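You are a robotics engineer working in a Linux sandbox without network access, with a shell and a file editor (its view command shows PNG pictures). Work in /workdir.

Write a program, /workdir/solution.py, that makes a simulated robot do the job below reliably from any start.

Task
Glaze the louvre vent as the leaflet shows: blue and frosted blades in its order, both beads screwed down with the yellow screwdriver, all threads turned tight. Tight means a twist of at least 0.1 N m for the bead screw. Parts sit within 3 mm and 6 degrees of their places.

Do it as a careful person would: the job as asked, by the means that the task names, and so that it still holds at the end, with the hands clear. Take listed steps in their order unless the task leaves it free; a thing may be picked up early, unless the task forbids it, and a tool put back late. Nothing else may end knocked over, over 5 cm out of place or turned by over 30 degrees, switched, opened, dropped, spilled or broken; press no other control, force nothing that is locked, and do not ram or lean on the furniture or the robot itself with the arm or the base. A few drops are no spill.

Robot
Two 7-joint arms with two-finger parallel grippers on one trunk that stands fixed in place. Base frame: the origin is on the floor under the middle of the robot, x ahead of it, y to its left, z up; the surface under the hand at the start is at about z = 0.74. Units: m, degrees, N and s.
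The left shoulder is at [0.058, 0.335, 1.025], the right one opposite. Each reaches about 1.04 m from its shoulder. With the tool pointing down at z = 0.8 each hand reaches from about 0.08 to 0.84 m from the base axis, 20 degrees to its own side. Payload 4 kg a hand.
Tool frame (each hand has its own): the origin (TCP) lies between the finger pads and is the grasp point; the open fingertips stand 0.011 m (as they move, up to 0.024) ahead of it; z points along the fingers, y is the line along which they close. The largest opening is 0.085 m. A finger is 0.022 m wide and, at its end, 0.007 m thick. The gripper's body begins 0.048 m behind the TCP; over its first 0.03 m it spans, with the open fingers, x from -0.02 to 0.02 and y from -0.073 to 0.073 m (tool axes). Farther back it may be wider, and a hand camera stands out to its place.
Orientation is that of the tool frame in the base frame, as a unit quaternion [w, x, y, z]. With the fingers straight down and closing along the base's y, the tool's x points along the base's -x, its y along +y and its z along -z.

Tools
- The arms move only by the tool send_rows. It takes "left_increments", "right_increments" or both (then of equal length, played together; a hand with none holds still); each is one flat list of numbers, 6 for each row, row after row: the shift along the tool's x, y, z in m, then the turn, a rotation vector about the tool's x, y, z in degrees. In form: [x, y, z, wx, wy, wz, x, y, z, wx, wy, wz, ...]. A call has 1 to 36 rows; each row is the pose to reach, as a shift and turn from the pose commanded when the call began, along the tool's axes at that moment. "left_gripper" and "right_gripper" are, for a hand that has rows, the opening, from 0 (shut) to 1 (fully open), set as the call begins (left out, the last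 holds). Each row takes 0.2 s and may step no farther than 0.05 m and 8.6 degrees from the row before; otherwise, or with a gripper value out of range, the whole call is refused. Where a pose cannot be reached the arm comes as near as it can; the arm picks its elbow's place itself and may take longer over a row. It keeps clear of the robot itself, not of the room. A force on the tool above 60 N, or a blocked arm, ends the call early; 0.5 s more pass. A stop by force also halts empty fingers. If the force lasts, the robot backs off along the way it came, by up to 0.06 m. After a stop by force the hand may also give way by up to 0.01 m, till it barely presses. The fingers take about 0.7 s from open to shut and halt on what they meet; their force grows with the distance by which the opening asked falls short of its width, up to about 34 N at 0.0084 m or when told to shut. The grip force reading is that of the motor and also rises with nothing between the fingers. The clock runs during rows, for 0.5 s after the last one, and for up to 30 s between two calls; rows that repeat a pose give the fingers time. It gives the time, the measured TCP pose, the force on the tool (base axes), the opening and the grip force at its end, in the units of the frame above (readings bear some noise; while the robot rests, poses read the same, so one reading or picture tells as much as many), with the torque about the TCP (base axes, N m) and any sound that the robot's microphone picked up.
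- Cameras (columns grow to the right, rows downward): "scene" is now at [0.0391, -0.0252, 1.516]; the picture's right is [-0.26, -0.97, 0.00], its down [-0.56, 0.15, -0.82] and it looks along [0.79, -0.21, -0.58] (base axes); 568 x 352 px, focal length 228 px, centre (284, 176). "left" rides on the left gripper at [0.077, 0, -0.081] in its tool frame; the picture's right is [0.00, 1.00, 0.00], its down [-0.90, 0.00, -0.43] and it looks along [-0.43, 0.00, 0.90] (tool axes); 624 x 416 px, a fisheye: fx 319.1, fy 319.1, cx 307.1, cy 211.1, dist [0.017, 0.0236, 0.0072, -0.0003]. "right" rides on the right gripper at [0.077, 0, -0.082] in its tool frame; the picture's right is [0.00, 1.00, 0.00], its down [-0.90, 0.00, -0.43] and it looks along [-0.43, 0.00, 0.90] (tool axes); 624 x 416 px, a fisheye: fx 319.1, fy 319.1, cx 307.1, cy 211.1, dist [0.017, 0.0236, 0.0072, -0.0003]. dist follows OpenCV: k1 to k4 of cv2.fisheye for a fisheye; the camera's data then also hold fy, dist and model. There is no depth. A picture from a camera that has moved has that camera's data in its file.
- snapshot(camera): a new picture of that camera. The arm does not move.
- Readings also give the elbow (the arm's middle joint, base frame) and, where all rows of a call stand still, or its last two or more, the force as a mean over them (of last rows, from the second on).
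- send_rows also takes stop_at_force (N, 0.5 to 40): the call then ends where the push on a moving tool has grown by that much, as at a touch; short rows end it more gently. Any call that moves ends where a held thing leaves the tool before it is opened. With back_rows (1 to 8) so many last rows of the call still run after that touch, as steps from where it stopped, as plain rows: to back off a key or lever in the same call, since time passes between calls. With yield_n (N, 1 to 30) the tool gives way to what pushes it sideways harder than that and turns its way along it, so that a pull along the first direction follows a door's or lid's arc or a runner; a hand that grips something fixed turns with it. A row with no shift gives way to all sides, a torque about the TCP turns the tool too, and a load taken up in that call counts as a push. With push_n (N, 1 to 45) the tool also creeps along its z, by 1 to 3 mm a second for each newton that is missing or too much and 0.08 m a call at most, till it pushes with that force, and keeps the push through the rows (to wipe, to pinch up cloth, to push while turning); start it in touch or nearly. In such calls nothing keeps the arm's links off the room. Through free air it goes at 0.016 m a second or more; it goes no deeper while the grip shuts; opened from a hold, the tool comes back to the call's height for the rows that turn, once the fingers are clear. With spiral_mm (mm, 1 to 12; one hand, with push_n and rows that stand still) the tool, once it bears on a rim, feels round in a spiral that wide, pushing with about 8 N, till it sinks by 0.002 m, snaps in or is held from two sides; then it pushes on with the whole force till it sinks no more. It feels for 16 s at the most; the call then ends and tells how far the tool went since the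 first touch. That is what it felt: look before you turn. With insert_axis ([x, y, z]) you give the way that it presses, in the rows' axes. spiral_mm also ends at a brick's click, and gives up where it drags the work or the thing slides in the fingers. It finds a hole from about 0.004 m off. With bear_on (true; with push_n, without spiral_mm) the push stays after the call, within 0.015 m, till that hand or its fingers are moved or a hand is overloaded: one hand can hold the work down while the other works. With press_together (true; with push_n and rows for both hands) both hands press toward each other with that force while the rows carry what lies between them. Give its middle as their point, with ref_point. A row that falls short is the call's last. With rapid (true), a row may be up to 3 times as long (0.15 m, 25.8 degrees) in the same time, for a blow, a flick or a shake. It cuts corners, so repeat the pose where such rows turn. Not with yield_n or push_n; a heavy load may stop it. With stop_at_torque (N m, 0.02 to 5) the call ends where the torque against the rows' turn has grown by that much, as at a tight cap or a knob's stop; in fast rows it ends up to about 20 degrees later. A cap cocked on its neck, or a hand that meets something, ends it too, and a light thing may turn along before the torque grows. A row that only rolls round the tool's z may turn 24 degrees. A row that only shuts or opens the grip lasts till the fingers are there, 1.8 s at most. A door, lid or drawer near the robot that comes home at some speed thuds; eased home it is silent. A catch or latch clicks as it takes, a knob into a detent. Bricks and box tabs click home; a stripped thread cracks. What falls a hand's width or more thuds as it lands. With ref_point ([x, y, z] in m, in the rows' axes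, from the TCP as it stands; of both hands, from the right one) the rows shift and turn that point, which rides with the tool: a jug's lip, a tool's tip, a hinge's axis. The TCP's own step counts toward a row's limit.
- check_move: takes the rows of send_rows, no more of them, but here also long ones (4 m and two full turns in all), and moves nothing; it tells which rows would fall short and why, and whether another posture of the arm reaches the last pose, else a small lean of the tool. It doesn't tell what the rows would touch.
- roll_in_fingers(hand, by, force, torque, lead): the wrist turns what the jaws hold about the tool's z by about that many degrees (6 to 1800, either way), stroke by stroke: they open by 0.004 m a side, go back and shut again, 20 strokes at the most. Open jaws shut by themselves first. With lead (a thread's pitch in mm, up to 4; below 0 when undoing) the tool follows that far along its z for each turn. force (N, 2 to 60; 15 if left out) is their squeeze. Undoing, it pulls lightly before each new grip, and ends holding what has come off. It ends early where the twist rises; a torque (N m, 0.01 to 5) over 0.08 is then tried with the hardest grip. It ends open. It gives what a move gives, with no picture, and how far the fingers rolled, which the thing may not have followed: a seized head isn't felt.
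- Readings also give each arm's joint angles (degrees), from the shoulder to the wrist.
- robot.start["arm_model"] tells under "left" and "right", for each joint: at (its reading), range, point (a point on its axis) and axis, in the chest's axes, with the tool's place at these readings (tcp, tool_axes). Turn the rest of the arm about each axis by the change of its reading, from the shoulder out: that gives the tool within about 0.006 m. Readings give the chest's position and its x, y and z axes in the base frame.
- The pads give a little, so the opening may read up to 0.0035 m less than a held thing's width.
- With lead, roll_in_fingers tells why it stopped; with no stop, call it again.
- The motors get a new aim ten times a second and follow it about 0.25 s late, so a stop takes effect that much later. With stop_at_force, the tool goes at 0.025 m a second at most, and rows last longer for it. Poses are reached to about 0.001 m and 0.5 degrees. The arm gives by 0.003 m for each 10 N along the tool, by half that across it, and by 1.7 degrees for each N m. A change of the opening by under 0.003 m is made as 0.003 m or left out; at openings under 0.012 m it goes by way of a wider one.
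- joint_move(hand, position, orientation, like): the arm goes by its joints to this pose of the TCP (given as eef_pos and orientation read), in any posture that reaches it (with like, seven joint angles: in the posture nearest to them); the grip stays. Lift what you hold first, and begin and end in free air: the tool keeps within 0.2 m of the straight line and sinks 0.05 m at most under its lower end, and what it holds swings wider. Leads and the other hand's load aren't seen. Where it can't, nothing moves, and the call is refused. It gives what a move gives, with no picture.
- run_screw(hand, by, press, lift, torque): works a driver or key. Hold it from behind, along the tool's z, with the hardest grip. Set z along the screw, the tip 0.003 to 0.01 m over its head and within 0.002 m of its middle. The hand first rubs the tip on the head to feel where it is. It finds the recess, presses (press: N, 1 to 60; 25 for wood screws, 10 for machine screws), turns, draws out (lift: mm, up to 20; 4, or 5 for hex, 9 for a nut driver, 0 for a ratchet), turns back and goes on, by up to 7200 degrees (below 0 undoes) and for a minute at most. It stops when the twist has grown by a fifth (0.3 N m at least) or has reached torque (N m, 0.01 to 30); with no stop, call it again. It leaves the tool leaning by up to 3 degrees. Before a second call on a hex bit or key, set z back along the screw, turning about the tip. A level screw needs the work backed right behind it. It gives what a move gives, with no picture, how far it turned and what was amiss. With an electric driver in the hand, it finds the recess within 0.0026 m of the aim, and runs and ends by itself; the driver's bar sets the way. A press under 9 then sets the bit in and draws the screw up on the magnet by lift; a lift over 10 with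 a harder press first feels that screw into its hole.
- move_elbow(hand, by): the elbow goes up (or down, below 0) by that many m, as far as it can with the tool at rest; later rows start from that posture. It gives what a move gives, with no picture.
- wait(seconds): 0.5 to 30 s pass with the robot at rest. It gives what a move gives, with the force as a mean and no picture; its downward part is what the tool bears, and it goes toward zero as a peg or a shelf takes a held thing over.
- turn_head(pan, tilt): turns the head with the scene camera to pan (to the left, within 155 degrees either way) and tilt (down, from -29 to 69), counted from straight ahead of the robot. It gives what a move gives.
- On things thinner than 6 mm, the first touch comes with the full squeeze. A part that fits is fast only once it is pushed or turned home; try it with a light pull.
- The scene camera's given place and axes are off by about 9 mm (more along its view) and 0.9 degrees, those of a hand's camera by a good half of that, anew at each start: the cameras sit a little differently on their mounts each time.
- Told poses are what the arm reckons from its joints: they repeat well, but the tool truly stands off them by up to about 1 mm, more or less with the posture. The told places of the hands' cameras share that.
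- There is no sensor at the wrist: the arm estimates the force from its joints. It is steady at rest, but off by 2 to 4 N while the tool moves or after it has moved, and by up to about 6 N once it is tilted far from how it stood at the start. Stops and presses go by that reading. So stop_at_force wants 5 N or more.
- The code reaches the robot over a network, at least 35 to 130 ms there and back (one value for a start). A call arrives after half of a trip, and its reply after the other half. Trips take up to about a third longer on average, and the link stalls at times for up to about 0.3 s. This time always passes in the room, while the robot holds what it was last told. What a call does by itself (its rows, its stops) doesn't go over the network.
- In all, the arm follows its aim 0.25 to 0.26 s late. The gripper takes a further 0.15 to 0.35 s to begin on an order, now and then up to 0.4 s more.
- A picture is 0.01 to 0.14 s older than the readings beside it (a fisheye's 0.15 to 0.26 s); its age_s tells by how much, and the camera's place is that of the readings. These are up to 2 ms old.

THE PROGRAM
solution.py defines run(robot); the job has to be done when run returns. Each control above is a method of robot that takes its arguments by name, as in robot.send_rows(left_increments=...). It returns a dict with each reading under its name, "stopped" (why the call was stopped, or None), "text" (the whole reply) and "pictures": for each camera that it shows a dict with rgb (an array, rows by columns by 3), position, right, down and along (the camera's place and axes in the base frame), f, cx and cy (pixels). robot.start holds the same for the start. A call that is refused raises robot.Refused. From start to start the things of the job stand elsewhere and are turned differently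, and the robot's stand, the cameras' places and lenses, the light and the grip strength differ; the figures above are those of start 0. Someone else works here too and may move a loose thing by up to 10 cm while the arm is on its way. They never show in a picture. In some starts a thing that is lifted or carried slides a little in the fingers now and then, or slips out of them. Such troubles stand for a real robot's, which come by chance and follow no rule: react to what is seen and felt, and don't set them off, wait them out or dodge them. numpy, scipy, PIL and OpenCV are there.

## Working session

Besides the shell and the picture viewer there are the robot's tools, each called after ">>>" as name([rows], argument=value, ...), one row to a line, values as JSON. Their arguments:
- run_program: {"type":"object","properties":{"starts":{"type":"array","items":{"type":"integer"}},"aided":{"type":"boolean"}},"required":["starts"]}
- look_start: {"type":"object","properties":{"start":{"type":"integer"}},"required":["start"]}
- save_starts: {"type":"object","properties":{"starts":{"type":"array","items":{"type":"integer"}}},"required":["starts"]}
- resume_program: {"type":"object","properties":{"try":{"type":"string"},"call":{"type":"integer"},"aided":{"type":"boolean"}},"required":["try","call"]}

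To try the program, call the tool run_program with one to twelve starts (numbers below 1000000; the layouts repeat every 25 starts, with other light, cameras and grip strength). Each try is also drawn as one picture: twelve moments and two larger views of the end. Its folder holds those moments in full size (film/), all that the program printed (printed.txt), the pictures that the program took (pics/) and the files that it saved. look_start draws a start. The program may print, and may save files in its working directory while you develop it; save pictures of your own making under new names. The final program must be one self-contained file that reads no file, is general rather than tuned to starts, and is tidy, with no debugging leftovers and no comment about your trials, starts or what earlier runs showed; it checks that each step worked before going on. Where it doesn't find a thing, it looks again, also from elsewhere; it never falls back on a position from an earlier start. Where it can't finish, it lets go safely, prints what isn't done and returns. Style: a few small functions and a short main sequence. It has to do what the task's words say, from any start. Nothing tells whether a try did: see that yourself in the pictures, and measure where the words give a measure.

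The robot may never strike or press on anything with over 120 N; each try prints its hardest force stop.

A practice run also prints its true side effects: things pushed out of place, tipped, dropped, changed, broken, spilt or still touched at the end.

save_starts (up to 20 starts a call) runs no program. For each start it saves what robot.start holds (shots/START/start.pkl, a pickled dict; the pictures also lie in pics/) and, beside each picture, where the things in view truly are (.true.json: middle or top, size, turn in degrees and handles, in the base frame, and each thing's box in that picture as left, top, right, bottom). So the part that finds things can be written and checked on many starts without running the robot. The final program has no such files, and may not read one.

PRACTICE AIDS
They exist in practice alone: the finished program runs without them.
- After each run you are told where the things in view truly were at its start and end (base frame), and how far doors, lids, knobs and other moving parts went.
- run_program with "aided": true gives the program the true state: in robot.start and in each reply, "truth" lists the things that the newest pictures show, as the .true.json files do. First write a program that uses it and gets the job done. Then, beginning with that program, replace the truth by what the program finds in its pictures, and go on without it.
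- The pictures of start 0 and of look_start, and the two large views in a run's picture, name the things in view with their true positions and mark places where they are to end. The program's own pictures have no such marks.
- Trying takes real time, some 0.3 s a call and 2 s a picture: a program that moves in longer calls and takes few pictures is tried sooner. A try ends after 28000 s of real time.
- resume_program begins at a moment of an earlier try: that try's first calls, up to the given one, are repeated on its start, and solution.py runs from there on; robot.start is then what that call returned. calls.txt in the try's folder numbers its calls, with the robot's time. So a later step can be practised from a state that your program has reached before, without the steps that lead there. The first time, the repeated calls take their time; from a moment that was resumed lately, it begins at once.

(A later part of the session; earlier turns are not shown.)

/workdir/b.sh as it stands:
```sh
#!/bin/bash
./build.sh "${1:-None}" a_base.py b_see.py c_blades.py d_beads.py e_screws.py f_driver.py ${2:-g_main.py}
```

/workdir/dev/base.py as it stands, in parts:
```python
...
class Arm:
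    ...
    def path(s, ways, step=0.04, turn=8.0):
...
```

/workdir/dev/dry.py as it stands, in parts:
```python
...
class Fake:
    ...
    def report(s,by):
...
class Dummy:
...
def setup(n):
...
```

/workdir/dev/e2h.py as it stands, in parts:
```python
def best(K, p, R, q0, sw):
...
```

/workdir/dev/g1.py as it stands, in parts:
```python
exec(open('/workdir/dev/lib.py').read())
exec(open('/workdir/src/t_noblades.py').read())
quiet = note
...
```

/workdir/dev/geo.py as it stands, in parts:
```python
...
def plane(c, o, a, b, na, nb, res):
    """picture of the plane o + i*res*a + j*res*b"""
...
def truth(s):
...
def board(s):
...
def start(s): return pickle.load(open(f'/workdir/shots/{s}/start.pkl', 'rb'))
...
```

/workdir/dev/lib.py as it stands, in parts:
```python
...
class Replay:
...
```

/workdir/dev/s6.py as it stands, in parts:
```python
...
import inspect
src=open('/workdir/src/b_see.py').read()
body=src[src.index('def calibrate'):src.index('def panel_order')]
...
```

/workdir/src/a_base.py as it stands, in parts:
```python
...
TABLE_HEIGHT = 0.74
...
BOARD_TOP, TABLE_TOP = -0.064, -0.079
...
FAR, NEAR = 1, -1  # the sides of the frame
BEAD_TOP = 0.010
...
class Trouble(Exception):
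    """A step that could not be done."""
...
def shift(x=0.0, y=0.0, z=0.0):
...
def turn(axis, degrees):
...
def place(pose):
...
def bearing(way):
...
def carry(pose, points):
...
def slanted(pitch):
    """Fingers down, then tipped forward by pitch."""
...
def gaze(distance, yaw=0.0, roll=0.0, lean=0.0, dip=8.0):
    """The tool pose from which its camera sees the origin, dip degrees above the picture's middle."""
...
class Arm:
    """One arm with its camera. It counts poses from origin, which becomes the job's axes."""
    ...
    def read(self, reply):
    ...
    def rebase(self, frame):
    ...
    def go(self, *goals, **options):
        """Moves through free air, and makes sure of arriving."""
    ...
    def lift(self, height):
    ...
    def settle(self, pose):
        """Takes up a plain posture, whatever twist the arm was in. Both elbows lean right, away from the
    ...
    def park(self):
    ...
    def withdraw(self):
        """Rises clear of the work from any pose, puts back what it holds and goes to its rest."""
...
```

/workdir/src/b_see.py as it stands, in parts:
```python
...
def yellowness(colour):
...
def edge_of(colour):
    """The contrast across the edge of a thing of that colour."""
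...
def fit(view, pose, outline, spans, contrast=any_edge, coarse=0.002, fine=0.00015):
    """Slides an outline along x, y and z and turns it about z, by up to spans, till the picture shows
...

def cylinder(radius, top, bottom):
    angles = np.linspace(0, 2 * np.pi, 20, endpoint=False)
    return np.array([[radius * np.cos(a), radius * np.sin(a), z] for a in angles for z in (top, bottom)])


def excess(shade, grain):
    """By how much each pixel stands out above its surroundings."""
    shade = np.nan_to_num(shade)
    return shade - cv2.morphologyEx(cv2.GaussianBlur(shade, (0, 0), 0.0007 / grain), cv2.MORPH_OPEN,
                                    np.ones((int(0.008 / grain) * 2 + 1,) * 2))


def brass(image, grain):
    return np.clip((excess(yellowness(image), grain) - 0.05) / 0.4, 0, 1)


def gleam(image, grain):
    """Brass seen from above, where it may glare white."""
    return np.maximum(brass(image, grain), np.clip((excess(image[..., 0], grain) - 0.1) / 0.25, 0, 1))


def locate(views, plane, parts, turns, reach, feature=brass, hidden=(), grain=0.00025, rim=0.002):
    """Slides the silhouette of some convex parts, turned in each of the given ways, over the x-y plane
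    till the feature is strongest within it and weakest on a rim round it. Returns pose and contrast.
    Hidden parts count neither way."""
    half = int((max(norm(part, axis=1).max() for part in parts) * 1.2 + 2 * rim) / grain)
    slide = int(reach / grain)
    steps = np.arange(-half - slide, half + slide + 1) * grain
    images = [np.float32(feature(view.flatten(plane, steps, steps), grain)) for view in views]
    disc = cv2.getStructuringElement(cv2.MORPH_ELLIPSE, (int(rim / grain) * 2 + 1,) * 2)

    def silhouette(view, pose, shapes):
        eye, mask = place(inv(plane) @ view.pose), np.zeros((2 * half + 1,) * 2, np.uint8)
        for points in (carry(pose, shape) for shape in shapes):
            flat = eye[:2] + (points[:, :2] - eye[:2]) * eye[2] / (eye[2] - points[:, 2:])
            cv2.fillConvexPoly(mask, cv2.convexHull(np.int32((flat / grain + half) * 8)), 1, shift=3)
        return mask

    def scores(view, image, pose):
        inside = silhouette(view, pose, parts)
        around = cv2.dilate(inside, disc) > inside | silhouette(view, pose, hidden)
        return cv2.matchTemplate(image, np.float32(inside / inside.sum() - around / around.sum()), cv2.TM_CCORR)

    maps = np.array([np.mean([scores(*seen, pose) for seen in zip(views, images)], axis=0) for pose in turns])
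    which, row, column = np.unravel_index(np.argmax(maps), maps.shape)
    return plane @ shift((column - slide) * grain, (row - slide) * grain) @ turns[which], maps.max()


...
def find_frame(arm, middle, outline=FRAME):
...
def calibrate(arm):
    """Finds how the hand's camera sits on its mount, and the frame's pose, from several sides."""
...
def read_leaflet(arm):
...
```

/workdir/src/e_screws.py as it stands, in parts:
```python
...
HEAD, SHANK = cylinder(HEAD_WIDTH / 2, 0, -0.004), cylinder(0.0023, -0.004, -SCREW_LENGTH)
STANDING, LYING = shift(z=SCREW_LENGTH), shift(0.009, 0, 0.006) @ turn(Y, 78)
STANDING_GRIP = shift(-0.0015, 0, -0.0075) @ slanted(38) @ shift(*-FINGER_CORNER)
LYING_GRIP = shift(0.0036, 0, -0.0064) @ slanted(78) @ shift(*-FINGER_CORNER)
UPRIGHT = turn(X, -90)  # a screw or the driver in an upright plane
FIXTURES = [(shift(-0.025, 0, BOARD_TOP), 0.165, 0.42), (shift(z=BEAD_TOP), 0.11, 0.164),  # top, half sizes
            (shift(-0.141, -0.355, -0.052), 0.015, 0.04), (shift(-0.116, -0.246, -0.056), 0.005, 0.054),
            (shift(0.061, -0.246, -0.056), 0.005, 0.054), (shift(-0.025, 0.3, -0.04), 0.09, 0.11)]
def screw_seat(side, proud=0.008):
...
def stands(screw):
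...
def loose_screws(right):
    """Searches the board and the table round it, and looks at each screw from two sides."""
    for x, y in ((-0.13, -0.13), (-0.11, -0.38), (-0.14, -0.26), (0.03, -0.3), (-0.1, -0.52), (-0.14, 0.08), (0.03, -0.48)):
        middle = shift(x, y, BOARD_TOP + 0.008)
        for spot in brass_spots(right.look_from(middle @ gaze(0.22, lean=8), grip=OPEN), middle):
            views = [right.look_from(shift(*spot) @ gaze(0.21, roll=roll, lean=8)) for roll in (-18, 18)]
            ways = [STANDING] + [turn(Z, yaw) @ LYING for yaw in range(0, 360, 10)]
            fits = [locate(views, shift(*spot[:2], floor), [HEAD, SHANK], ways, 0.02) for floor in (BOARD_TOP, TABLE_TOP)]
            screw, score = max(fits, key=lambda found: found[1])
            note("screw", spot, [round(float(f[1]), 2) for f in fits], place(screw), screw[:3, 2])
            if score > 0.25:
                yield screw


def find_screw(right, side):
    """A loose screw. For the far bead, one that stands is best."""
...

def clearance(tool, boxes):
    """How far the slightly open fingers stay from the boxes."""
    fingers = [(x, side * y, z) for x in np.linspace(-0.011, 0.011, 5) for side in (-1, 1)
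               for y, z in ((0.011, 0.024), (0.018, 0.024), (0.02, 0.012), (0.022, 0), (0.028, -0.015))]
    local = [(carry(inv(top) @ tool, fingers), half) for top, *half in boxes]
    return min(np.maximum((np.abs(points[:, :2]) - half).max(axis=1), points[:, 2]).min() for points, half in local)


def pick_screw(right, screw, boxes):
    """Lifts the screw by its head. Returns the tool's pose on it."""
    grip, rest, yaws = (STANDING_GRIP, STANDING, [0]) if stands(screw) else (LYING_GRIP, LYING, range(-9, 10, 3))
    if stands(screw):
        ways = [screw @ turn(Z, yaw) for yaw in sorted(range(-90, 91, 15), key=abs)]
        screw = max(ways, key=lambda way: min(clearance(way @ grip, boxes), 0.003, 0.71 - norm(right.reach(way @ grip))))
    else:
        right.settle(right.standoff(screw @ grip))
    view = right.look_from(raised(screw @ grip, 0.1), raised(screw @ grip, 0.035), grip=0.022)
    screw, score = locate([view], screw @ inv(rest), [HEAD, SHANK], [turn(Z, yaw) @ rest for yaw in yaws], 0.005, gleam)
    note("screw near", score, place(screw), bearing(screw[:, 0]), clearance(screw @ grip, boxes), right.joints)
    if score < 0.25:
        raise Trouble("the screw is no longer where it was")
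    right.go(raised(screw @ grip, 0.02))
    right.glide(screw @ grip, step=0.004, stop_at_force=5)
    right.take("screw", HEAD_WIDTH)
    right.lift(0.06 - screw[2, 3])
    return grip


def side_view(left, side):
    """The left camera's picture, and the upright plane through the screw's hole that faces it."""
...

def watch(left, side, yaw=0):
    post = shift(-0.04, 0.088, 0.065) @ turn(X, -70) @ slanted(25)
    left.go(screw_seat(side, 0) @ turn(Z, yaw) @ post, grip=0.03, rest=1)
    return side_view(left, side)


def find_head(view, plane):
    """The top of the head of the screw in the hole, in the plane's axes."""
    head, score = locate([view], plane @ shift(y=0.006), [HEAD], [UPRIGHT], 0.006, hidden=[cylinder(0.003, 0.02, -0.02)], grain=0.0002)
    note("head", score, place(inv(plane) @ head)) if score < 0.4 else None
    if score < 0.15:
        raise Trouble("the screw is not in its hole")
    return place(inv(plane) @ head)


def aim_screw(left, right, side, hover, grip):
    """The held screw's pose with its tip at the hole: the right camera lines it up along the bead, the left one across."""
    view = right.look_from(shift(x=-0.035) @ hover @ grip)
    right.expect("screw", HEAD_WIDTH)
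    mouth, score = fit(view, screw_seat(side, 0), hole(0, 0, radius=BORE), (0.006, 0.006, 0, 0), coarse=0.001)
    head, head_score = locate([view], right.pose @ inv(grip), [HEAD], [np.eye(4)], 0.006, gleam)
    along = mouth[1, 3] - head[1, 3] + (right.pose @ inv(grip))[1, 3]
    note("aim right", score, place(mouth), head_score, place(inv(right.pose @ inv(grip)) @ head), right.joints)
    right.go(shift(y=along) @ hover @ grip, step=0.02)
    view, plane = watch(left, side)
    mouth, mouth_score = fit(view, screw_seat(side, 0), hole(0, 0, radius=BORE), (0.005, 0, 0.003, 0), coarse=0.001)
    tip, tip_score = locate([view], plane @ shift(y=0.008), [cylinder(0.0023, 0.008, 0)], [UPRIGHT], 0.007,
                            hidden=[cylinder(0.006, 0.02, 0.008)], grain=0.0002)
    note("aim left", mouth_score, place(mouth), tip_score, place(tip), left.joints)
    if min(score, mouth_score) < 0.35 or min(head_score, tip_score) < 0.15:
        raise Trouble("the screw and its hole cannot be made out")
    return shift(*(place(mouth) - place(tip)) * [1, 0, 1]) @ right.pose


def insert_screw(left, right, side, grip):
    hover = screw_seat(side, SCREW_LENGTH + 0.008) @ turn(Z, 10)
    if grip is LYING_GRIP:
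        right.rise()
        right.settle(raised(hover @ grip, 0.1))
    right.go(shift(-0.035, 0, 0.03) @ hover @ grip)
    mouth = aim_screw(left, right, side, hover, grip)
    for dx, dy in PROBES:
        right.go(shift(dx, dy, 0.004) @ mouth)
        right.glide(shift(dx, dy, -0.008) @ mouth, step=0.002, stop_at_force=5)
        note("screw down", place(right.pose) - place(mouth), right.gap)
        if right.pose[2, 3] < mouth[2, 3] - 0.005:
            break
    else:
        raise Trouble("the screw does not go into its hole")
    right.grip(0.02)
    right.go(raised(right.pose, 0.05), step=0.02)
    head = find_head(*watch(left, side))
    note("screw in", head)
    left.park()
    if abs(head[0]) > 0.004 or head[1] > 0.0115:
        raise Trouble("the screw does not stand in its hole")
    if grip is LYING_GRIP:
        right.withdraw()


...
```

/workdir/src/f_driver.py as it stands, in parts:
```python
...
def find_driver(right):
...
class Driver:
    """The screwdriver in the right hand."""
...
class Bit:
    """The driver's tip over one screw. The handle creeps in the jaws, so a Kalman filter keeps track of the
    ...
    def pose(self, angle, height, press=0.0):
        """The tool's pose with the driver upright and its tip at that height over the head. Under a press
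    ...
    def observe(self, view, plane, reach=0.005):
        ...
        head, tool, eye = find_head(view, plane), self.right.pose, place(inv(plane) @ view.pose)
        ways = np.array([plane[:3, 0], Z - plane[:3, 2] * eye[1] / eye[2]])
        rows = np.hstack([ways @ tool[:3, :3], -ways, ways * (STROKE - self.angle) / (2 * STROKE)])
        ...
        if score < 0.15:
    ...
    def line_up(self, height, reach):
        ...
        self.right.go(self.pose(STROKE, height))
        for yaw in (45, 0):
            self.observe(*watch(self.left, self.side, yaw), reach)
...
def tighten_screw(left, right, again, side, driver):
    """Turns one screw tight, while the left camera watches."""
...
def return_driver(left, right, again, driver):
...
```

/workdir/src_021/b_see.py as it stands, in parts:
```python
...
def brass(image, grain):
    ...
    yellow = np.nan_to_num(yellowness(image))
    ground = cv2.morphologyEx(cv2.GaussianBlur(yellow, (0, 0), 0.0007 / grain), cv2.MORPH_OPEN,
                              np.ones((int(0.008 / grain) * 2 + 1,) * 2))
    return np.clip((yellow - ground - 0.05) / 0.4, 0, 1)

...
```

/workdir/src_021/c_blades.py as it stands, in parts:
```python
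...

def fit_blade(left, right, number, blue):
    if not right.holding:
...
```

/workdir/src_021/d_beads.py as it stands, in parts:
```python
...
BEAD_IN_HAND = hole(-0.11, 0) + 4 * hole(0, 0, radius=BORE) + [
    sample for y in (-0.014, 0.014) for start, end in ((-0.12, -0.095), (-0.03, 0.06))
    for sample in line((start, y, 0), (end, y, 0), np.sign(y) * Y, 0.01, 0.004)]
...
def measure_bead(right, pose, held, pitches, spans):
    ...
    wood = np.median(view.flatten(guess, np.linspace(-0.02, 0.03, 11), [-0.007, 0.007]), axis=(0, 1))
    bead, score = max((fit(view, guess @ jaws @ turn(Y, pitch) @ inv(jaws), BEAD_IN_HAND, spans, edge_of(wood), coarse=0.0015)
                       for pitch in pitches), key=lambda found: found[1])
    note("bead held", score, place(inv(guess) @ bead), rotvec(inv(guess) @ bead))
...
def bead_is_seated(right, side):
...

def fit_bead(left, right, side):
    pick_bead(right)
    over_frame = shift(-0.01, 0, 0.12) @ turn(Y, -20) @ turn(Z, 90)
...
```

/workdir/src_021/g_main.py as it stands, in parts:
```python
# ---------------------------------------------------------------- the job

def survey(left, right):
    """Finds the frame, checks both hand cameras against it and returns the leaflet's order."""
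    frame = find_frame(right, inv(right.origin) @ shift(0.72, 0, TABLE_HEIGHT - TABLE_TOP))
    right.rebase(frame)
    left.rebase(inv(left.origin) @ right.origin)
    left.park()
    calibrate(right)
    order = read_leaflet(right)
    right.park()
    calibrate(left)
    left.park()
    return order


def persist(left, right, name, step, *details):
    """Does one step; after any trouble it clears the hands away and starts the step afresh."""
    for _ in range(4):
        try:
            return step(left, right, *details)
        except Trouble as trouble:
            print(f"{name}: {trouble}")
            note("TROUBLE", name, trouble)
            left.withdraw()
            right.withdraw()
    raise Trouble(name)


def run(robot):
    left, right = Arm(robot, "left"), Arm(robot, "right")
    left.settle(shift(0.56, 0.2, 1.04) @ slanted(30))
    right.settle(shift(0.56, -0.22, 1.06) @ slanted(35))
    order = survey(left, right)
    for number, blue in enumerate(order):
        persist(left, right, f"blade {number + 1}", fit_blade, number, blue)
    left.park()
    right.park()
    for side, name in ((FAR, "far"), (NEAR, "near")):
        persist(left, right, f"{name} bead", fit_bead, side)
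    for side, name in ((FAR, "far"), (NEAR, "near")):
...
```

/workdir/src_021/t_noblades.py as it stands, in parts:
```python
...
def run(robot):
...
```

View /workdir/pics/b.png

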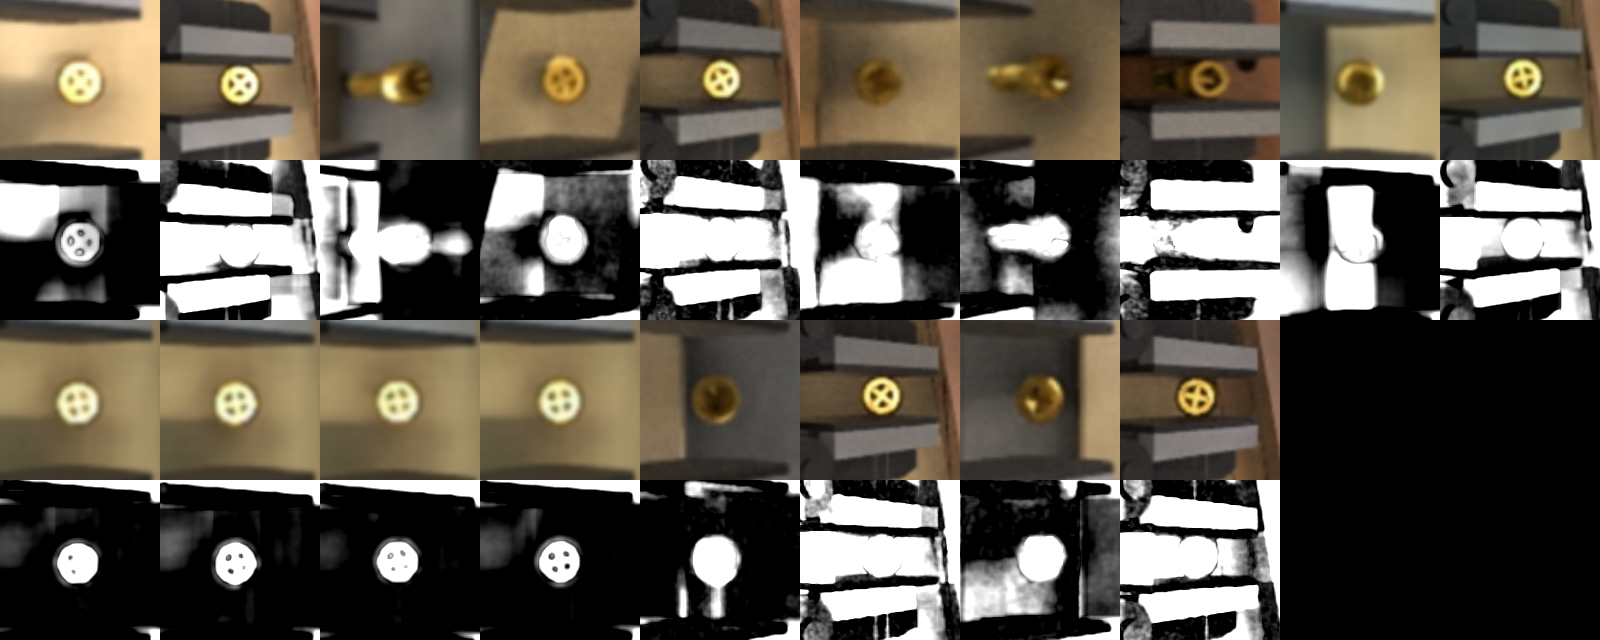

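```bash
cd /workdir; python3 - <<'EOF'
p='src/b_see.py'; s=open(p).read()
old=s[s.index('def excess('):s.index('def locate(')]
s=s.replace(old,'''def brass(image, grain):
    """How much yellower than its surroundings each pixel is, from 0 to 1."""
    yellow = np.nan_to_num(yellowness(image))
    ground = cv2.morphologyEx(cv2.GaussianBlur(yellow, (0, 0), 0.0007 / grain), cv2.MORPH_OPEN,
                              np.ones((int(0.008 / grain) * 2 + 1,) * 2))
    return np.clip((yellow - ground - 0.05) / 0.4, 0, 1)


def glare(image, grain):
    """How near each pixel is to the brightest ones, from 0 to 1."""
    green = np.nan_to_num(image[..., 1])
    return np.clip((green - np.percentile(green, 99.5) + 0.22) / 0.14, 0, 1)


''').replace("    ground = cv2.morph","    around = cv2.morph").replace("(yellow - ground - 0.05)","(yellow - around - 0.05)")
open(p,'w').write(s)
p='src/e_screws.py'; s=open(p).read()
s=s.replace("locate([view], screw @ inv(rest), [HEAD, SHANK], [turn(Z, yaw) @ rest for yaw in yaws], 0.005, gleam)","close_up(view, screw @ inv(rest), [HEAD, SHANK], [turn(Z, yaw) @ rest for yaw in yaws])")
s=s.replace("locate([view], right.pose @ inv(grip), [HEAD], [np.eye(4)], 0.006, gleam)","close_up(view, right.pose @ inv(grip), [HEAD], [np.eye(4)])")
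s=s.replace('''def clearance(''','''def close_up(view, plane, parts, turns):
    """Locates a screw from above, where its head may glare white."""
    return best(locate([view], plane, parts, turns, 0.006, feature) for feature in (brass, glare))


def clearance(''')
s=s.replace("screw, score = max(fits, key=lambda found: found[1])","screw, score = best(fits)")
open(p,'w').write(s)
p='src/d_beads.py'; s=open(p).read()
s=s.replace('''    bead, score = max((fit(view, guess @ jaws @ turn(Y, pitch) @ inv(jaws), BEAD_IN_HAND, spans, edge_of(wood), coarse=0.0015)
                       for pitch in pitches), key=lambda found: found[1])''','''    bead, score = best(fit(view, guess @ jaws @ turn(Y, pitch) @ inv(jaws), BEAD_IN_HAND, spans, edge_of(wood), coarse=0.0015)
                       for pitch in pitches)''')
open(p,'w').write(s)
p='src/b_see.py'; s=open(p).read()
s=s.replace('''def cylinder(''','''def best(findings):
    return max(findings, key=lambda finding: finding[1])


def cylinder(''')
open(p,'w').write(s)
EOF
cat > dev/g5.py <<'EOF'
exec(open('/workdir/dev/lib.py').read())
exec(open('/workdir/src_021/f_driver.py').read()); 
exec(open('/workdir/src_021/t_noblades.py').read())
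ims=[]
def note(*a): pass
def close_up(view, plane, parts, turns):
    a,b=[locate([view], plane, parts, turns, 0.006, f) for f in (brass, glare)]
    print(rb.n,'brass',round(a[1],2),'glare',round(b[1],2),np.round((place(b[0])-place(a[0]))*1000,1),round(bearing(b[0][:,0])-bearing(a[0][:,0])))
    return a
for r in ('021_start1','021_start4','021_start11','021_start16'):
    rb=Replay(r); rb.rec=rb.rec[:165]; print(r)
    try: run(rb)
    except (Done,Trouble) as e: print(e)
EOF
python3 dev/g5.py
```

```text
021_start1
102 brass 0.25 glare 0.6 [-0.3 -1.   0. ] 0
109 brass 0.52 glare 0.47 [ 0.2 -1.   0. ] 0
131 brass 0.75 glare 0.12 [4.3 1.3 0. ] -354
near screw: the right hand cannot reach its place
(141, 'send_rows')
021_start4
88 brass 0.75 glare 0.45 [ 0.6 -0.7  0. ] 0
95 brass 0.61 glare 0.38 [ 0.2 -1.  -0. ] 0
122 brass 0.79 glare 0.0 [-3.8 -5.5  0. ] 0
near screw: stopped in row 5 (right hand): the held thing left the tool; the commanded pose is now the measured one
142 brass 0.71 glare 0.1 [ 1.3 -2.2  0. ] -3
151 brass 0.73 glare 0.12 [-0.2 -0.3  0. ] 0
(165, 'send_rows')
021_start11
82 brass 0.73 glare 0.09 [ 1.3 -1.5  0. ] 0
89 brass 0.7 glare 0.33 [ 0.2 -1.2  0. ] 0
114 brass 0.05 glare 0.52 [ 0.3 -0.5  0. ] 0
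near screw: the screw is no longer where it was
128 brass 0.08 glare 0.5 [-1.3  2.   0. ] 0
near screw: the screw is no longer where it was
146 brass 0.14 glare 0.52 [0.3 0.  0. ] 0
near screw: the screw is no longer where it was
160 brass 0.12 glare 0.49 [0.5 2.  0. ] 0
near screw: the screw is no longer where it was
near screw
021_start16
84 brass 0.81 glare 0.04 [ 0. -1.  0.] 0
91 brass 0.71 glare 0.35 [-0.1 -1.   0. ] 0
118 brass 0.78 glare 0.09 [-0.5 -2.8  0. ] 0
125 brass 0.78 glare 0.32 [-0.3 -1.3  0. ] 0
(150, 'send_rows')
```

```bash
cd /workdir; for r in runs/017_*; do echo $r $(head -1 $r/notes.txt) $(tail -1 $r/notes.txt); done
python3 - <<'EOF'
p='src/e_screws.py'; s=open(p).read()
old=s[s.index('def find_head('):s.index('def aim_screw(')]
s=s.replace(old,'''def find_head(view, plane):
    """The top of the head of the screw in the hole, in the plane's axes; None if there is none."""
    head, score = locate([view], plane @ shift(y=0.006), [HEAD], [UPRIGHT], 0.006, hidden=[cylinder(0.003, 0.02, -0.02)], grain=0.0002)
    note("head", score, place(inv(plane) @ head)) if score < 0.4 else None
    return place(inv(plane) @ head) if score > 0.15 else None


def screw_is_in(left, side):
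    head = find_head(*watch(left, side))
    note("screw in", head)
    left.park()
    return head is not None and abs(head[0]) < 0.004 and head[1] < 0.0115


''')
old=s[s.index('    head = find_head(*watch(left, side))\n    note("screw in", head)\n    left.park()\n    if abs'):]
s=s.replace(old,'''    if not screw_is_in(left, side):
        raise Trouble("the screw does not stand in its hole")
    if grip is LYING_GRIP:
        right.withdraw()


def fit_screw(left, right, again, side):
    """A screw that lies can be stood up only at the near bead; from there it can be moved on."""
    if again and screw_is_in(left, side):
        return
    if not (again and side == FAR and screw_is_in(left, NEAR)):
        boxes = FIXTURES + [(find_driver(right) @ shift(0.02, 0, 0.016), 0.055, 0.017)]
        grip = pick_screw(right, find_screw(right, side), boxes)
        if side == NEAR or grip is STANDING_GRIP:
            return insert_screw(left, right, side, grip)
        insert_screw(left, right, NEAR, grip)
    insert_screw(left, right, FAR, pick_screw(right, screw_seat(NEAR), [(shift(z=BEAD_TOP), 0.11, 0.164)]))


''')
s=s.replace('''    right.go(shift(-0.035, 0, 0.03) @ hover @ grip)
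''','''    if right.pose[1, 3] < -0.18:
        right.go(shift(-0.02, -0.18, 0.02) @ hover @ grip)  # round the open blades, where a screw would be lost
    right.go(shift(-0.035, 0, 0.02) @ hover @ grip)
''')
s=s.replace("right.lift(0.06 - screw[2, 3])","right.lift(0.055 - screw[2, 3])")
s=s.replace('''    for x, y in ((-0.13, -0.13), (-0.11, -0.38), (-0.14, -0.26), (0.03, -0.3), (-0.1, -0.52), (-0.14, 0.08), (0.03, -0.48)):
''','''    for x, y in ((-0.13, -0.13), (-0.11, -0.38), (-0.14, -0.26), (0.03, -0.3), (-0.1, -0.52), (-0.14, 0.08), (0.03, -0.48),
                 (-0.23, -0.3), (-0.23, -0.05), (0.1, -0.24), (-0.1, -0.7), (-0.16, 0.22)):
''')
open(p,'w').write(s)

p='src/f_driver.py'; s=open(p).read()
s=s.replace('''        ways = np.array([plane''','''        if head is None:
            raise Trouble("the screw is not in its hole")
        ways = np.array([plane''')
open(p,'w').write(s)

p='src/d_beads.py'; s=open(p).read()
s=s.replace('''def fit_bead(left, right, side):
''','''def fit_bead(left, right, again, side):
    if again and bead_is_seated(right, side):
        return right.park()
''')
open(p,'w').write(s)
p='src/c_blades.py'; s=open(p).read()
s=s.replace("def fit_blade(left, right, number, blue):","def fit_blade(left, right, again, number, blue):")
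open(p,'w').write(s)

open('src/g_main.py','w').write('''# ---------------------------------------------------------------- the job

def survey(left, right, again):
    """Finds the frame, checks both hand cameras against it and returns the leaflet's order."""
    left.settle(inv(left.origin) @ shift(0.56, 0.2, 1.04) @ slanted(30))
    right.settle(inv(right.origin) @ shift(0.56, -0.22, 1.06) @ slanted(35))
    right.rebase(find_frame(right, inv(right.origin) @ shift(0.72, 0, TABLE_HEIGHT - TABLE_TOP)))
    left.rebase(inv(left.origin) @ right.origin)
    left.park()
    calibrate(right)
    order = read_leaflet(right)
    right.park()
    calibrate(left)
    left.park()
    return order


def persist(left, right, name, step, *details):
    """Does one step; after any trouble it clears the hands away and starts the step afresh."""
    for attempt in range(6):
        try:
            if attempt and step is not survey:
                left.withdraw()
                right.withdraw()
            return step(left, right, attempt > 0, *details)
        except (Trouble, right.robot.Refused) as trouble:
            print(f"{name}: {str(trouble)[:70]}")
            note("TROUBLE", name, trouble)
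    raise Trouble(name)


def run(robot):
    left, right = Arm(robot, "left"), Arm(robot, "right")
    order = persist(left, right, "survey", survey)
    for number, blue in enumerate(order):
        persist(left, right, f"blade {number + 1}", fit_blade, number, blue)
    left.park()
    right.park()
    driver, sides = Driver(right), ((FAR, "far"), (NEAR, "near"))
    for side, name in sides:
        persist(left, right, f"{name} bead", fit_bead, side)
    for side, name in sides:
        persist(left, right, f"{name} screw", fit_screw, side)
    for side, name in sides:
        persist(left, right, f"tightening the {name} screw", tighten_screw, side, driver)
    persist(left, right, "putting the screwdriver back", return_driver, driver)


''')
s=open('src/g_main.py').read()
open('src/t_noblades.py','w').write(s.replace("enumerate(order):","enumerate(order[:0]):"))
EOF
./b.sh None t_noblades.py; python3 -c "import solution"; cat dev/d2.py; grep -n "table" shots/0/pics/000_scene.true.json | head -3; python3 -c "
import json;t=json.load(open('/workdir/shots/0/pics/000_scene.true.json'));print(str(t)[:300])"
```

```text
runs/017_start1 [0|0] wall 00:00:47 [72|35] end wall 00:02:40 cpu 14.2237
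runs/017_start11 [0|0] wall 00:00:47 [50|24] end wall 00:02:06 cpu 8.7306
runs/017_start13 [0|0] wall 00:01:21 [49|24] end wall 00:02:39 cpu 8.4466
runs/017_start22 [0|0] wall 00:00:46 [67|35] end wall 00:02:42 cpu 14.576
runs/017_start4 [0|0] wall 00:00:46 [76|39] end wall 00:02:55 cpu 14.8778
runs/017_start6 [0|0] wall 00:01:20 [68|33] end wall 00:03:07 cpu 14.571
exec(open('/workdir/dev/dry.py').read())
print(start(0)['arm_model']['right']['range'])
def look(s):
    d=Dummy(); d.pose=s.pose@shift(0.077,0,-0.082); return d
Arm.look=look
locate=lambda views,plane,parts,turns,*a,**k:(plane@turns[len(turns)//2],1)
find_head=lambda v,p:np.array([0,0.005,0])
def stroke(s):
    s.swing(STROKE,-STROKE,-0.003,PRESS); s.k=getattr(s,'k',0)+1; return -STROKE,s.k>2
Bit.stroke=stroke
fd=find_driver
def find_driver(right): fd(right); return shift(-0.047,-0.36,-0.049)
for n in map(int,sys.argv[1:]):
    r,left,right,by=setup(n); bx=board(n)[0]; print(n,board(n))
    left.park(); right.park(); r.log=[]
    S=[]
    for t in truth(n):
        if t['name']=='bead screw':
            c=np.array(t['centre'])-[bx+0.025,by,0.819]
            S.append(shift(*c[:2],c[2]-0.009)@STANDING if t['tilt']<30 else shift(*c[:2],TABLE_TOP)@turn(Z,180 if n!=22 else -140)@LYING)
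    S.sort(key=lambda s:not stands(s))
    for side,s in zip((FAR,NEAR),S):
        r.tag=f'screw{side}'
        def find_screw(right,side):
            for x,y in ((-0.13,-0.13),(-0.11,-0.38)): right.go(shift(x,y,-0.056)@gaze(0.22,lean=8))
            for roll in (-18,18): right.go(shift(*s[:2,3],-0.056)@gaze(0.21,roll=roll,lean=8))
            return s
        fit_screw(left,right,side)
    ds=drive_screw
    def drive_screw(l,rr,side,tip):
        r.tag=f'drive{side}'; out=ds(l,rr,side,tip); r.tag='back'; return out
    r.tag='pickd'; drive_screws(left,right,[FAR,NEAR]); drive_screw=ds
    r.report(by)
{'time_s': 0.0, 'things': [{'name': 'blue blade', 'centre': [0.695, 0.196, 0.79], 'size': [0.005, 0.15, 0.07], 'yaw': -90.0, 'tilt': 0, 'foot_top_z': [0.755, 0.825], 'box': [185, 224, 194, 265]}, {'name': 'frosted blade', 'centre': [0.695, 0.16, 0.79], 'size': [0.005, 0.15, 0.07], 'yaw': -90.0, 'til
```

```bash
cd /workdir; cat dev/dry.py; cat > dev/d2.py <<'EOF'
exec(open('/workdir/dev/dry.py').read())
def look(s):
    d=Dummy(); d.pose=s.pose@shift(0.077,0,-0.082); return d
Arm.look=look
locate=lambda views,plane,parts,turns,*a,**k:(plane@turns[len(turns)//2],1)
find_head=lambda v,p:np.array([0,0.005,0])
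_st=Bit.stroke
def stroke(s):
    _st(s); s.k=getattr(s,'k',0)+1; return [0,None,'astray','tight'][s.k]
Bit.stroke=stroke
fd=find_driver
def find_driver(right): fd(right); return shift(-0.047,-0.36,-0.049)
for n in map(int,sys.argv[1:]):
    r,left,right,by=setup(n); bx=board(n)[0]; print(n,board(n))
    left.park(); right.park(); r.log=[]
    S=[]
    for t in truth(n):
        if t['name']=='bead screw':
            c=np.array(t['centre'])-[bx+0.025,by,0.819]
            S.append(shift(*c[:2],c[2]-0.009)@STANDING if t['tilt']<30 else shift(*c[:2],TABLE_TOP)@turn(Z,180 if n!=22 else -140)@LYING)
    S.sort(key=lambda s:not stands(s))
    for side,s in zip((FAR,NEAR),S):
        r.tag=f'screw{side}'
        def find_screw(right,side):
            for x,y in ((-0.13,-0.13),(-0.11,-0.38)): right.go(shift(x,y,-0.056)@gaze(0.22,lean=8))
            for roll in (-18,18): right.go(shift(*s[:2,3],-0.056)@gaze(0.21,roll=roll,lean=8))
            return s
        fit_screw(left,right,False,side)
    d=Driver(right)
    for side in (FAR,NEAR):
        r.tag=f'drive{side}'; tighten_screw(left,right,False,side,d)
    r.tag='back'; return_driver(left,right,False,d)
    r.report(by)
EOF
python3 dev/d2.py 18 4 2>&1 | tail -40
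```

```text
exec(open('/workdir/dev/lib.py').read())
from fk import FK
class Fake:
    Refused=RuntimeError
    def __init__(s,n):
        s.start=start(n); s.K={a:FK(s.start,a) for a in('left','right')}; s.q={a:np.array(s.start[a+'_joint angles'],float) for a in s.K}; s.log=[]; s.tag=''
    def T(s,a):
        p,R,pts,_=s.K[a].fk(np.radians(s.q[a])); T=shift(*p); T[:3,:3]=R; return T,pts
    def rec(s,a):
        T,pts=s.T(a); s.log.append((s.tag,a,s.q[a].copy(),pts[3].copy(),pts[5].copy(),norm(pts[5]-pts[1])))
    def reply(s):
        r={'stopped':None}
        for a in s.K:
            T,_=s.T(a); x,y,z,w=Rotation.from_matrix(T[:3,:3]).as_quat()
            r.update({a+'_eef_pos':place(T),a+'_orientation':[w,x,y,z],a+'_finger_gap':0.01,a+'_torque':[0,0,0],a+'_joint angles':s.q[a]})
        return r
    def send_rows(s,**k):
        for a in s.K:
            if a+'_increments' in k:
                T0,_=s.T(a)
                for r in np.reshape(k[a+'_increments'],(-1,6)):
                    G=T0@shift(*r[:3])@spin(r[3:]); s.q[a]=s.K[a].follow(s.q[a],place(G),G[:3,:3],n=2); s.rec(a)
        return s.reply()
    def joint_move(s,hand,position,orientation,like):
        w,*v=orientation; s.q[hand]=s.K[hand].follow(like,np.array(position),Rotation.from_quat([*v,w]).as_matrix(),n=3); return s.reply()
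    def move_elbow(s,hand,by):
        K=s.K[hand]; T,_=s.T(hand)
        for _ in range(80):
            q=np.radians(s.q[hand]); tp,tR,pts,axs=K.fk(q); J=np.vstack([np.cross(axs,tp-pts).T,axs.T]); n=np.linalg.svd(J)[2][-1]
            dz=(K.fk(q+n*1e-3)[2][3][2]-pts[3][2])/1e-3*np.sign(by)
            if abs(dz)<0.008: break
            s.q[hand]=K.follow(np.degrees(q+n*np.sign(dz)*0.04),place(T),T[:3,:3],n=1); s.rec(hand)
        return s.reply()
    def report(s,by):
        for tag in dict.fromkeys(l[0] for l in s.log):
            for a in s.K:
                L=[l for l in s.log if l[0]==tag and l[1]==a]
                if not L: continue
                q=np.array([l[2] for l in L]); e=np.array([l[3] for l in L]); sp=[l[5] for l in L]
                print(f"  {tag:8s}{a[0]} elbow y-by {e[:,1].min()-by:.2f}..{e[:,1].max()-by:.2f} z>{e[:,2].min():.2f} span {min(sp):.2f}..{max(sp):.3f} q",' '.join(f'{a:.0f}:{b:.0f}' for a,b in zip(q.min(0),q.max(0))))
class Dummy:
    def flatten(s,*a): return np.zeros((3,3,3))+[0,0,1.]
Arm.look=lambda s:Dummy(); Arm.expect=lambda *a:None; note=lambda *a:print(*a) if a[0]=="MISS" else None
fit=lambda view,pose,*a,**k:(pose,1)
def setup(n):
    r=Fake(n); left,right=Arm(r,'left'),Arm(r,'right'); bx,by=board(n)
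    left.settle(shift(0.56, 0.2, 1.04) @ slanted(30)); right.settle(shift(0.56, -0.22, 1.06) @ slanted(35))
    for a in (left,right): a.rebase(shift(bx+0.025,by,0.819))
    return r,left,right,by
18 (0.745, 0.0)
  screw1  l elbow y-by 0.21..0.33 z>1.20 span 0.59..0.622 q 0:27 39:66 5:45 65:75 -95:-33 59:63 20:46
  screw1  r elbow y-by -0.61..-0.20 z>1.21 span 0.33..0.678 q -67:22 24:64 -62:18 46:129 30:80 -32:49 -81:-23
  screw-1 l elbow y-by 0.22..0.33 z>1.28 span 0.46..0.588 q 1:26 36:53 5:43 75:104 -106:-32 53:68 19:74
  screw-1 r elbow y-by -0.60..-0.12 z>1.26 span 0.42..0.653 q -58:48 29:56 -53:19 55:113 22:57 -17:39 -64:-4
  drive1  l elbow y-by 0.09..0.29 z>1.18 span 0.46..0.622 q 7:45 36:68 17:58 66:105 -182:-39 22:74 17:79
  drive1  r elbow y-by -0.49..-0.07 z>1.15 span 0.39..0.683 q -31:41 28:74 -65:10 43:119 -80:107 -76:92 -66:163
  drive-1 l elbow y-by 0.06..0.25 z>1.25 span 0.32..0.587 q 18:57 28:57 19:69 76:131 -195:-39 21:88 19:84
  drive-1 r elbow y-by -0.37..-0.08 z>1.26 span 0.39..0.544 q -6:47 37:57 -32:-4 85:118 -74:86 -88:-47 -40:43
  back    r elbow y-by -0.49..-0.28 z>1.17 span 0.40..0.677 q -34:12 34:71 -67:-22 46:116 -3:54 -58:90 -29:162
4 (0.695, -0.15)
  screw1  l elbow y-by 0.30..0.41 z>1.22 span 0.56..0.586 q 12:46 36:62 -1:45 75:82 -107:-26 43:56 0:56
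  screw1  r elbow y-by -0.52..-0.14 z>1.23 span 0.36..0.610 q -71:9 24:60 -61:17 69:123 29:67 13:61 -107:10
  screw-1 l elbow y-by 0.31..0.40 z>1.29 span 0.43..0.571 q 19:44 32:51 3:43 80:111 -128:-24 35:62 -1:82
  screw-1 r elbow y-by -0.51..-0.05 z>1.27 span 0.36..0.562 q -76:37 24:55 -63:19 81:123 17:76 -18:36 -60:4
  drive1  l elbow y-by 0.30..0.63 z>1.01 span 0.48..0.589 q -20:48 36:92 -85:46 74:99 -78:63 -63:72 -62:21
  drive1  r elbow y-by -0.41..0.01 z>1.23 span 0.37..0.657 q -49:34 25:61 -43:26 54:122 -75:91 -83:83 -153:49
  drive-1 l elbow y-by 0.29..0.60 z>1.21 span 0.37..0.576 q -20:53 28:65 -62:46 77:121 -66:50 -83:66 -69:9
  drive-1 r elbow y-by -0.30..0.00 z>1.28 span 0.28..0.452 q -21:37 31:53 -29:-1 105:137 -75:84 -101:-58 -29:31
  back    r elbow y-by -0.38..-0.19 z>1.25 span 0.30..0.651 q -57:-2 27:58 -51:27 56:135 -24:33 -71:83 -153:14
```

```bash
cd /workdir; python3 -c "
import sys; sys.path.insert(0,'dev')
from geo import *
print(start(0)['arm_model']['left']['range'])"; sed -i 's/for yaw in (45, 0):/for yaw in (25, -22, 0):/' src/f_driver.py;  python3 dev/d2.py 18 4 11 0 1 2>&1 | grep -v "screw"
```

```text
[[-175.0, 175.0], [-126.0, 126.0], [-175.0, 175.0], [2.0, 145.0], [-175.0, 175.0], [-117.0, 117.0], [-175.0, 175.0]]
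18 (0.745, 0.0)
MISS left [ 0.6041 -0.0925 -0.0153] [ 5.5056 -0.2063 -1.2602] [ -19.841   157.5484   18.0305 -156.6744  -89.2375   95.777   -78.3725]
MISS left [ 0.5169  0.17   -1.1211] [  5.7669  65.8027 -27.7873] [-2728.6982   551.1442   886.7349 -3571.3847   562.9393  -409.598  -2248.967 ]
MISS left [ 0.0345  0.0027 -0.0008] [-2.2388  0.0844  0.2446] [-2703.3032   624.7469   849.1672 -3607.6679   520.9187  -454.1642 -2329.468 ]
Traceback (most recent call last):
  File "/workdir/dev/d2.py", line 31, in <module>
    bit.line_up(0.016, 0.012)
    ~~~~~~~~~~~^^^^^^^^^^^^^^
  File "/workdir/src/f_driver.py", line 120, in line_up
    self.observe(*watch(self.left, self.side, yaw), reach)
                  ~~~~~^^^^^^^^^^^^^^^^^^^^^^^^^^^
  File "/workdir/src/a_base.py", line 153, in go
    raise Trouble(f"the {self.side} hand cannot reach its place")
Trouble: the left hand cannot reach its place
```

```bash
cd /workdir; for y in "32, 0" "25, -12, 0"; do sed -i "s/for yaw in (.*):$/for yaw in ($y):/" src/f_driver.py; grep -n "for yaw in (" src/f_driver.py; python3 dev/d2.py 18 4 11 0 1 2>&1 | grep "drive.*l elbow\|^[0-9]\|MISS"; done
```

```text
119:        for yaw in (32, 0):
18 (0.745, 0.0)
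  drive1  l elbow y-by 0.19..0.33 z>1.19 span 0.48..0.622 q 0:27 38:66 3:45 65:101 -157:-33 32:68 19:83
  drive-1 l elbow y-by 0.16..0.29 z>1.27 span 0.32..0.588 q 8:33 30:54 11:53 75:131 -169:-39 30:78 20:90
4 (0.695, -0.15)
  drive1  l elbow y-by 0.21..0.36 z>1.21 span 0.48..0.586 q 21:51 36:64 6:57 76:100 -176:-33 12:63 1:77
  drive-1 l elbow y-by 0.18..0.38 z>1.27 span 0.36..0.571 q 31:65 28:54 6:61 80:123 -192:-33 8:75 0:85
11 (0.745, 0.05)
  drive1  l elbow y-by 0.19..0.32 z>1.19 span 0.47..0.626 q -5:21 38:67 2:42 64:103 -151:-33 36:70 25:83
  drive-1 l elbow y-by 0.16..0.29 z>1.27 span 0.31..0.588 q -0:24 30:54 8:49 75:134 -161:-39 35:79 26:93
0 (0.695, -0.05)
  drive1  l elbow y-by 0.18..0.32 z>1.22 span 0.44..0.572 q 11:42 33:62 14:55 79:108 -166:-36 28:70 16:80
  drive-1 l elbow y-by 0.13..0.29 z>1.27 span 0.30..0.548 q 23:51 25:54 19:65 86:135 -180:-38 24:84 16:84
1 (0.695, 0.05)
  drive1  l elbow y-by 0.16..0.28 z>1.22 span 0.42..0.576 q 1:30 33:62 13:54 78:113 -153:-38 40:76 30:81
  drive-1 l elbow y-by 0.13..0.25 z>1.27 span 0.26..0.542 q 6:32 26:53 14:60 87:142 -163:-43 37:87 31:91
119:        for yaw in (25, -12, 0):
18 (0.745, 0.0)
  drive1  l elbow y-by 0.22..0.36 z>1.11 span 0.50..0.701 q -3:26 37:78 -3:42 36:97 -142:-28 37:78 17:81
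  drive-1 l elbow y-by 0.21..0.33 z>1.24 span 0.34..0.588 q 0:27 31:59 6:45 75:128 -154:-34 35:80 20:93
4 (0.695, -0.15)
  drive1  l elbow y-by 0.27..0.42 z>1.16 span 0.49..0.656 q 10:45 36:70 -1:44 54:98 -164:-25 20:68 0:84
  drive-1 l elbow y-by 0.22..0.38 z>1.25 span 0.36..0.571 q 24:55 29:57 7:55 80:124 -179:-34 15:78 1:85
11 (0.745, 0.05)
  drive1  l elbow y-by 0.20..0.34 z>1.10 span 0.49..0.706 q -7:20 37:79 -3:42 33:98 -136:-30 42:81 22:79
  drive-1 l elbow y-by 0.19..0.32 z>1.24 span 0.33..0.588 q -6:21 31:59 4:43 75:130 -146:-34 40:82 25:95
0 (0.695, -0.05)
  drive1  l elbow y-by 0.23..0.36 z>1.17 span 0.46..0.649 q 4:38 34:70 6:47 57:105 -152:-30 34:76 15:81
  drive-1 l elbow y-by 0.19..0.31 z>1.26 span 0.31..0.548 q 12:41 26:56 13:55 85:134 -166:-36 30:84 17:89
1 (0.695, 0.05)
  drive1  l elbow y-by 0.18..0.31 z>1.16 span 0.44..0.656 q -4:27 33:71 9:48 54:108 -140:-34 45:84 29:79
  drive-1 l elbow y-by 0.17..0.29 z>1.25 span 0.28..0.542 q -1:29 27:57 12:52 87:139 -148:-37 42:88 31:95
```

```bash
cd /workdir; sed -i "s/for yaw in (25, -12, 0):$/for yaw in (30 if self.side == FAR else -35, 0):/" src/f_driver.py; sed -i 's/turn(X, -70) @ slanted(25)/turn(X, -70) @ slanted(25 + 0.4 * max(yaw, 0))/' src/e_screws.py;  python3 dev/d2.py 18 4 11 0 1 2>&1 | grep "drive.*l elbow\|^[0-9]\|MISS"; ./b.sh None t_noblades.py; python3 -c "
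exec(open('dev/lib.py').read())
for yaw in (30,0,-35):
    T=turn(Z,yaw)@shift(-0.04, 0.088, 0.065) @ turn(X, -70) @ slanted(25 + 0.4 * max(yaw, 0)); C=T@shift(0.077,0,-0.081)@turn(Y,-25.5); p=carry(inv(C),[0,0,0.01]); print(place(C),bearing(place(C)),np.degrees(np.arctan2(p[:2],p[2])))
"
```

```text
18 (0.745, 0.0)
  drive1  l elbow y-by 0.13..0.32 z>1.19 span 0.46..0.622 q 3:36 36:67 9:50 65:104 -176:-38 24:71 19:88
  drive-1 l elbow y-by 0.23..0.37 z>1.13 span 0.46..0.693 q -5:23 35:76 -3:40 40:104 -105:-26 49:96 15:76
4 (0.695, -0.15)
  drive1  l elbow y-by 0.16..0.36 z>1.21 span 0.47..0.586 q 20:60 35:64 13:57 75:102 -75:144 -64:50 -173:21
  drive-1 l elbow y-by 0.32..0.46 z>1.17 span 0.43..0.648 q 5:41 31:69 -13:41 57:110 -127:-15 26:81 -7:91
11 (0.745, 0.05)
  drive1  l elbow y-by 0.13..0.31 z>1.19 span 0.45..0.626 q -3:27 36:67 6:46 64:107 -171:-36 29:73 25:90
  drive-1 l elbow y-by 0.21..0.34 z>1.12 span 0.46..0.699 q -9:18 36:77 -0:40 37:103 -100:-29 54:100 22:74
0 (0.695, -0.05)
  drive1  l elbow y-by 0.11..0.29 z>1.21 span 0.43..0.572 q 14:49 32:63 20:63 79:111 -184:-39 20:74 15:82
  drive-1 l elbow y-by 0.25..0.38 z>1.18 span 0.41..0.641 q 1:33 29:68 -2:44 60:114 -115:-23 42:90 9:85
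1 (0.695, 0.05)
  drive1  l elbow y-by 0.10..0.27 z>1.21 span 0.40..0.576 q 3:33 32:63 17:58 78:117 -172:-42 33:79 30:86
  drive-1 l elbow y-by 0.19..0.32 z>1.17 span 0.41..0.649 q -6:24 30:69 7:46 57:113 -103:-30 53:99 26:81
[-0.1198  0.1529  0.103 ] 128.06466484047485 [-4.1931 -5.7678]
[-0.0044  0.1876  0.1012] 91.3580041194725 [ 1.7278 -5.9414]
[0.1039 0.1562 0.1012] 56.3580041194725 [ 1.7278 -5.9414]
```

```bash
cd /workdir; python3 - <<'EOF'
p='src/e_screws.py'; s=open(p).read()
old=s[s.index('def watch('):s.index('def find_head(')]
s=s.replace(old,'''def watch(left, side, yaw=0):
    """Looks at a screw's hole from the left, and from yaw degrees nearer the robot. The wrist follows only so far."""
    eye = screw_seat(side, 0) @ turn(Z, yaw) @ shift(-0.0044, 0.1876, 0.1012) @ turn(Z, min(15 - yaw, 0))
    left.go(eye @ turn(X, -70) @ slanted(25) @ shift(-0.077, 0, 0.081), grip=0.03, rest=1)
    return side_view(left, side)


''')
open(p,'w').write(s)
EOF
sed -i "s/(30 if self.side == FAR else -35, 0)/(35 * self.side, 0)/" src/f_driver.py; python3 dev/d2.py 18 4 11 0 1 2>&1 | grep "drive.*l elbow\|^[0-9]\|MISS"; ./b.sh None t_noblades.py; python3 -c "import solution"
```

```text
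18 (0.745, 0.0)
  drive1  l elbow y-by 0.22..0.34 z>1.20 span 0.48..0.622 q -1:26 38:66 -0:43 65:99 -129:-32 43:65 19:77
  drive-1 l elbow y-by 0.23..0.37 z>1.13 span 0.46..0.693 q -5:23 35:76 -3:40 40:104 -105:-26 49:96 15:76
4 (0.695, -0.15)
  drive1  l elbow y-by 0.30..0.40 z>1.22 span 0.47..0.586 q 13:46 35:62 1:46 75:101 -151:-27 26:57 1:83
  drive-1 l elbow y-by 0.32..0.46 z>1.17 span 0.43..0.648 q 5:41 31:69 -13:41 57:110 -127:-15 26:81 -7:91
11 (0.745, 0.05)
  drive1  l elbow y-by 0.19..0.32 z>1.19 span 0.48..0.626 q -5:21 38:66 1:42 64:100 -124:-33 48:68 25:76
  drive-1 l elbow y-by 0.21..0.34 z>1.12 span 0.46..0.699 q -9:18 36:77 -0:40 37:103 -100:-29 54:100 22:74
0 (0.695, -0.05)
  drive1  l elbow y-by 0.23..0.34 z>1.23 span 0.44..0.573 q 7:39 33:61 7:49 79:108 -140:-32 39:65 16:80
  drive-1 l elbow y-by 0.25..0.38 z>1.18 span 0.41..0.641 q 1:33 29:68 -2:44 60:114 -115:-23 42:90 9:85
1 (0.695, 0.05)
  drive1  l elbow y-by 0.17..0.29 z>1.22 span 0.43..0.576 q -1:28 33:62 10:51 78:111 -128:-36 50:74 30:78
  drive-1 l elbow y-by 0.19..0.32 z>1.17 span 0.41..0.649 q -6:24 30:69 7:46 57:113 -103:-30 53:99 26:81
```

```bash
cd /workdir; ./b.sh; python3 -c "import solution"; grep -c . solution.py
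```

```text
960
```

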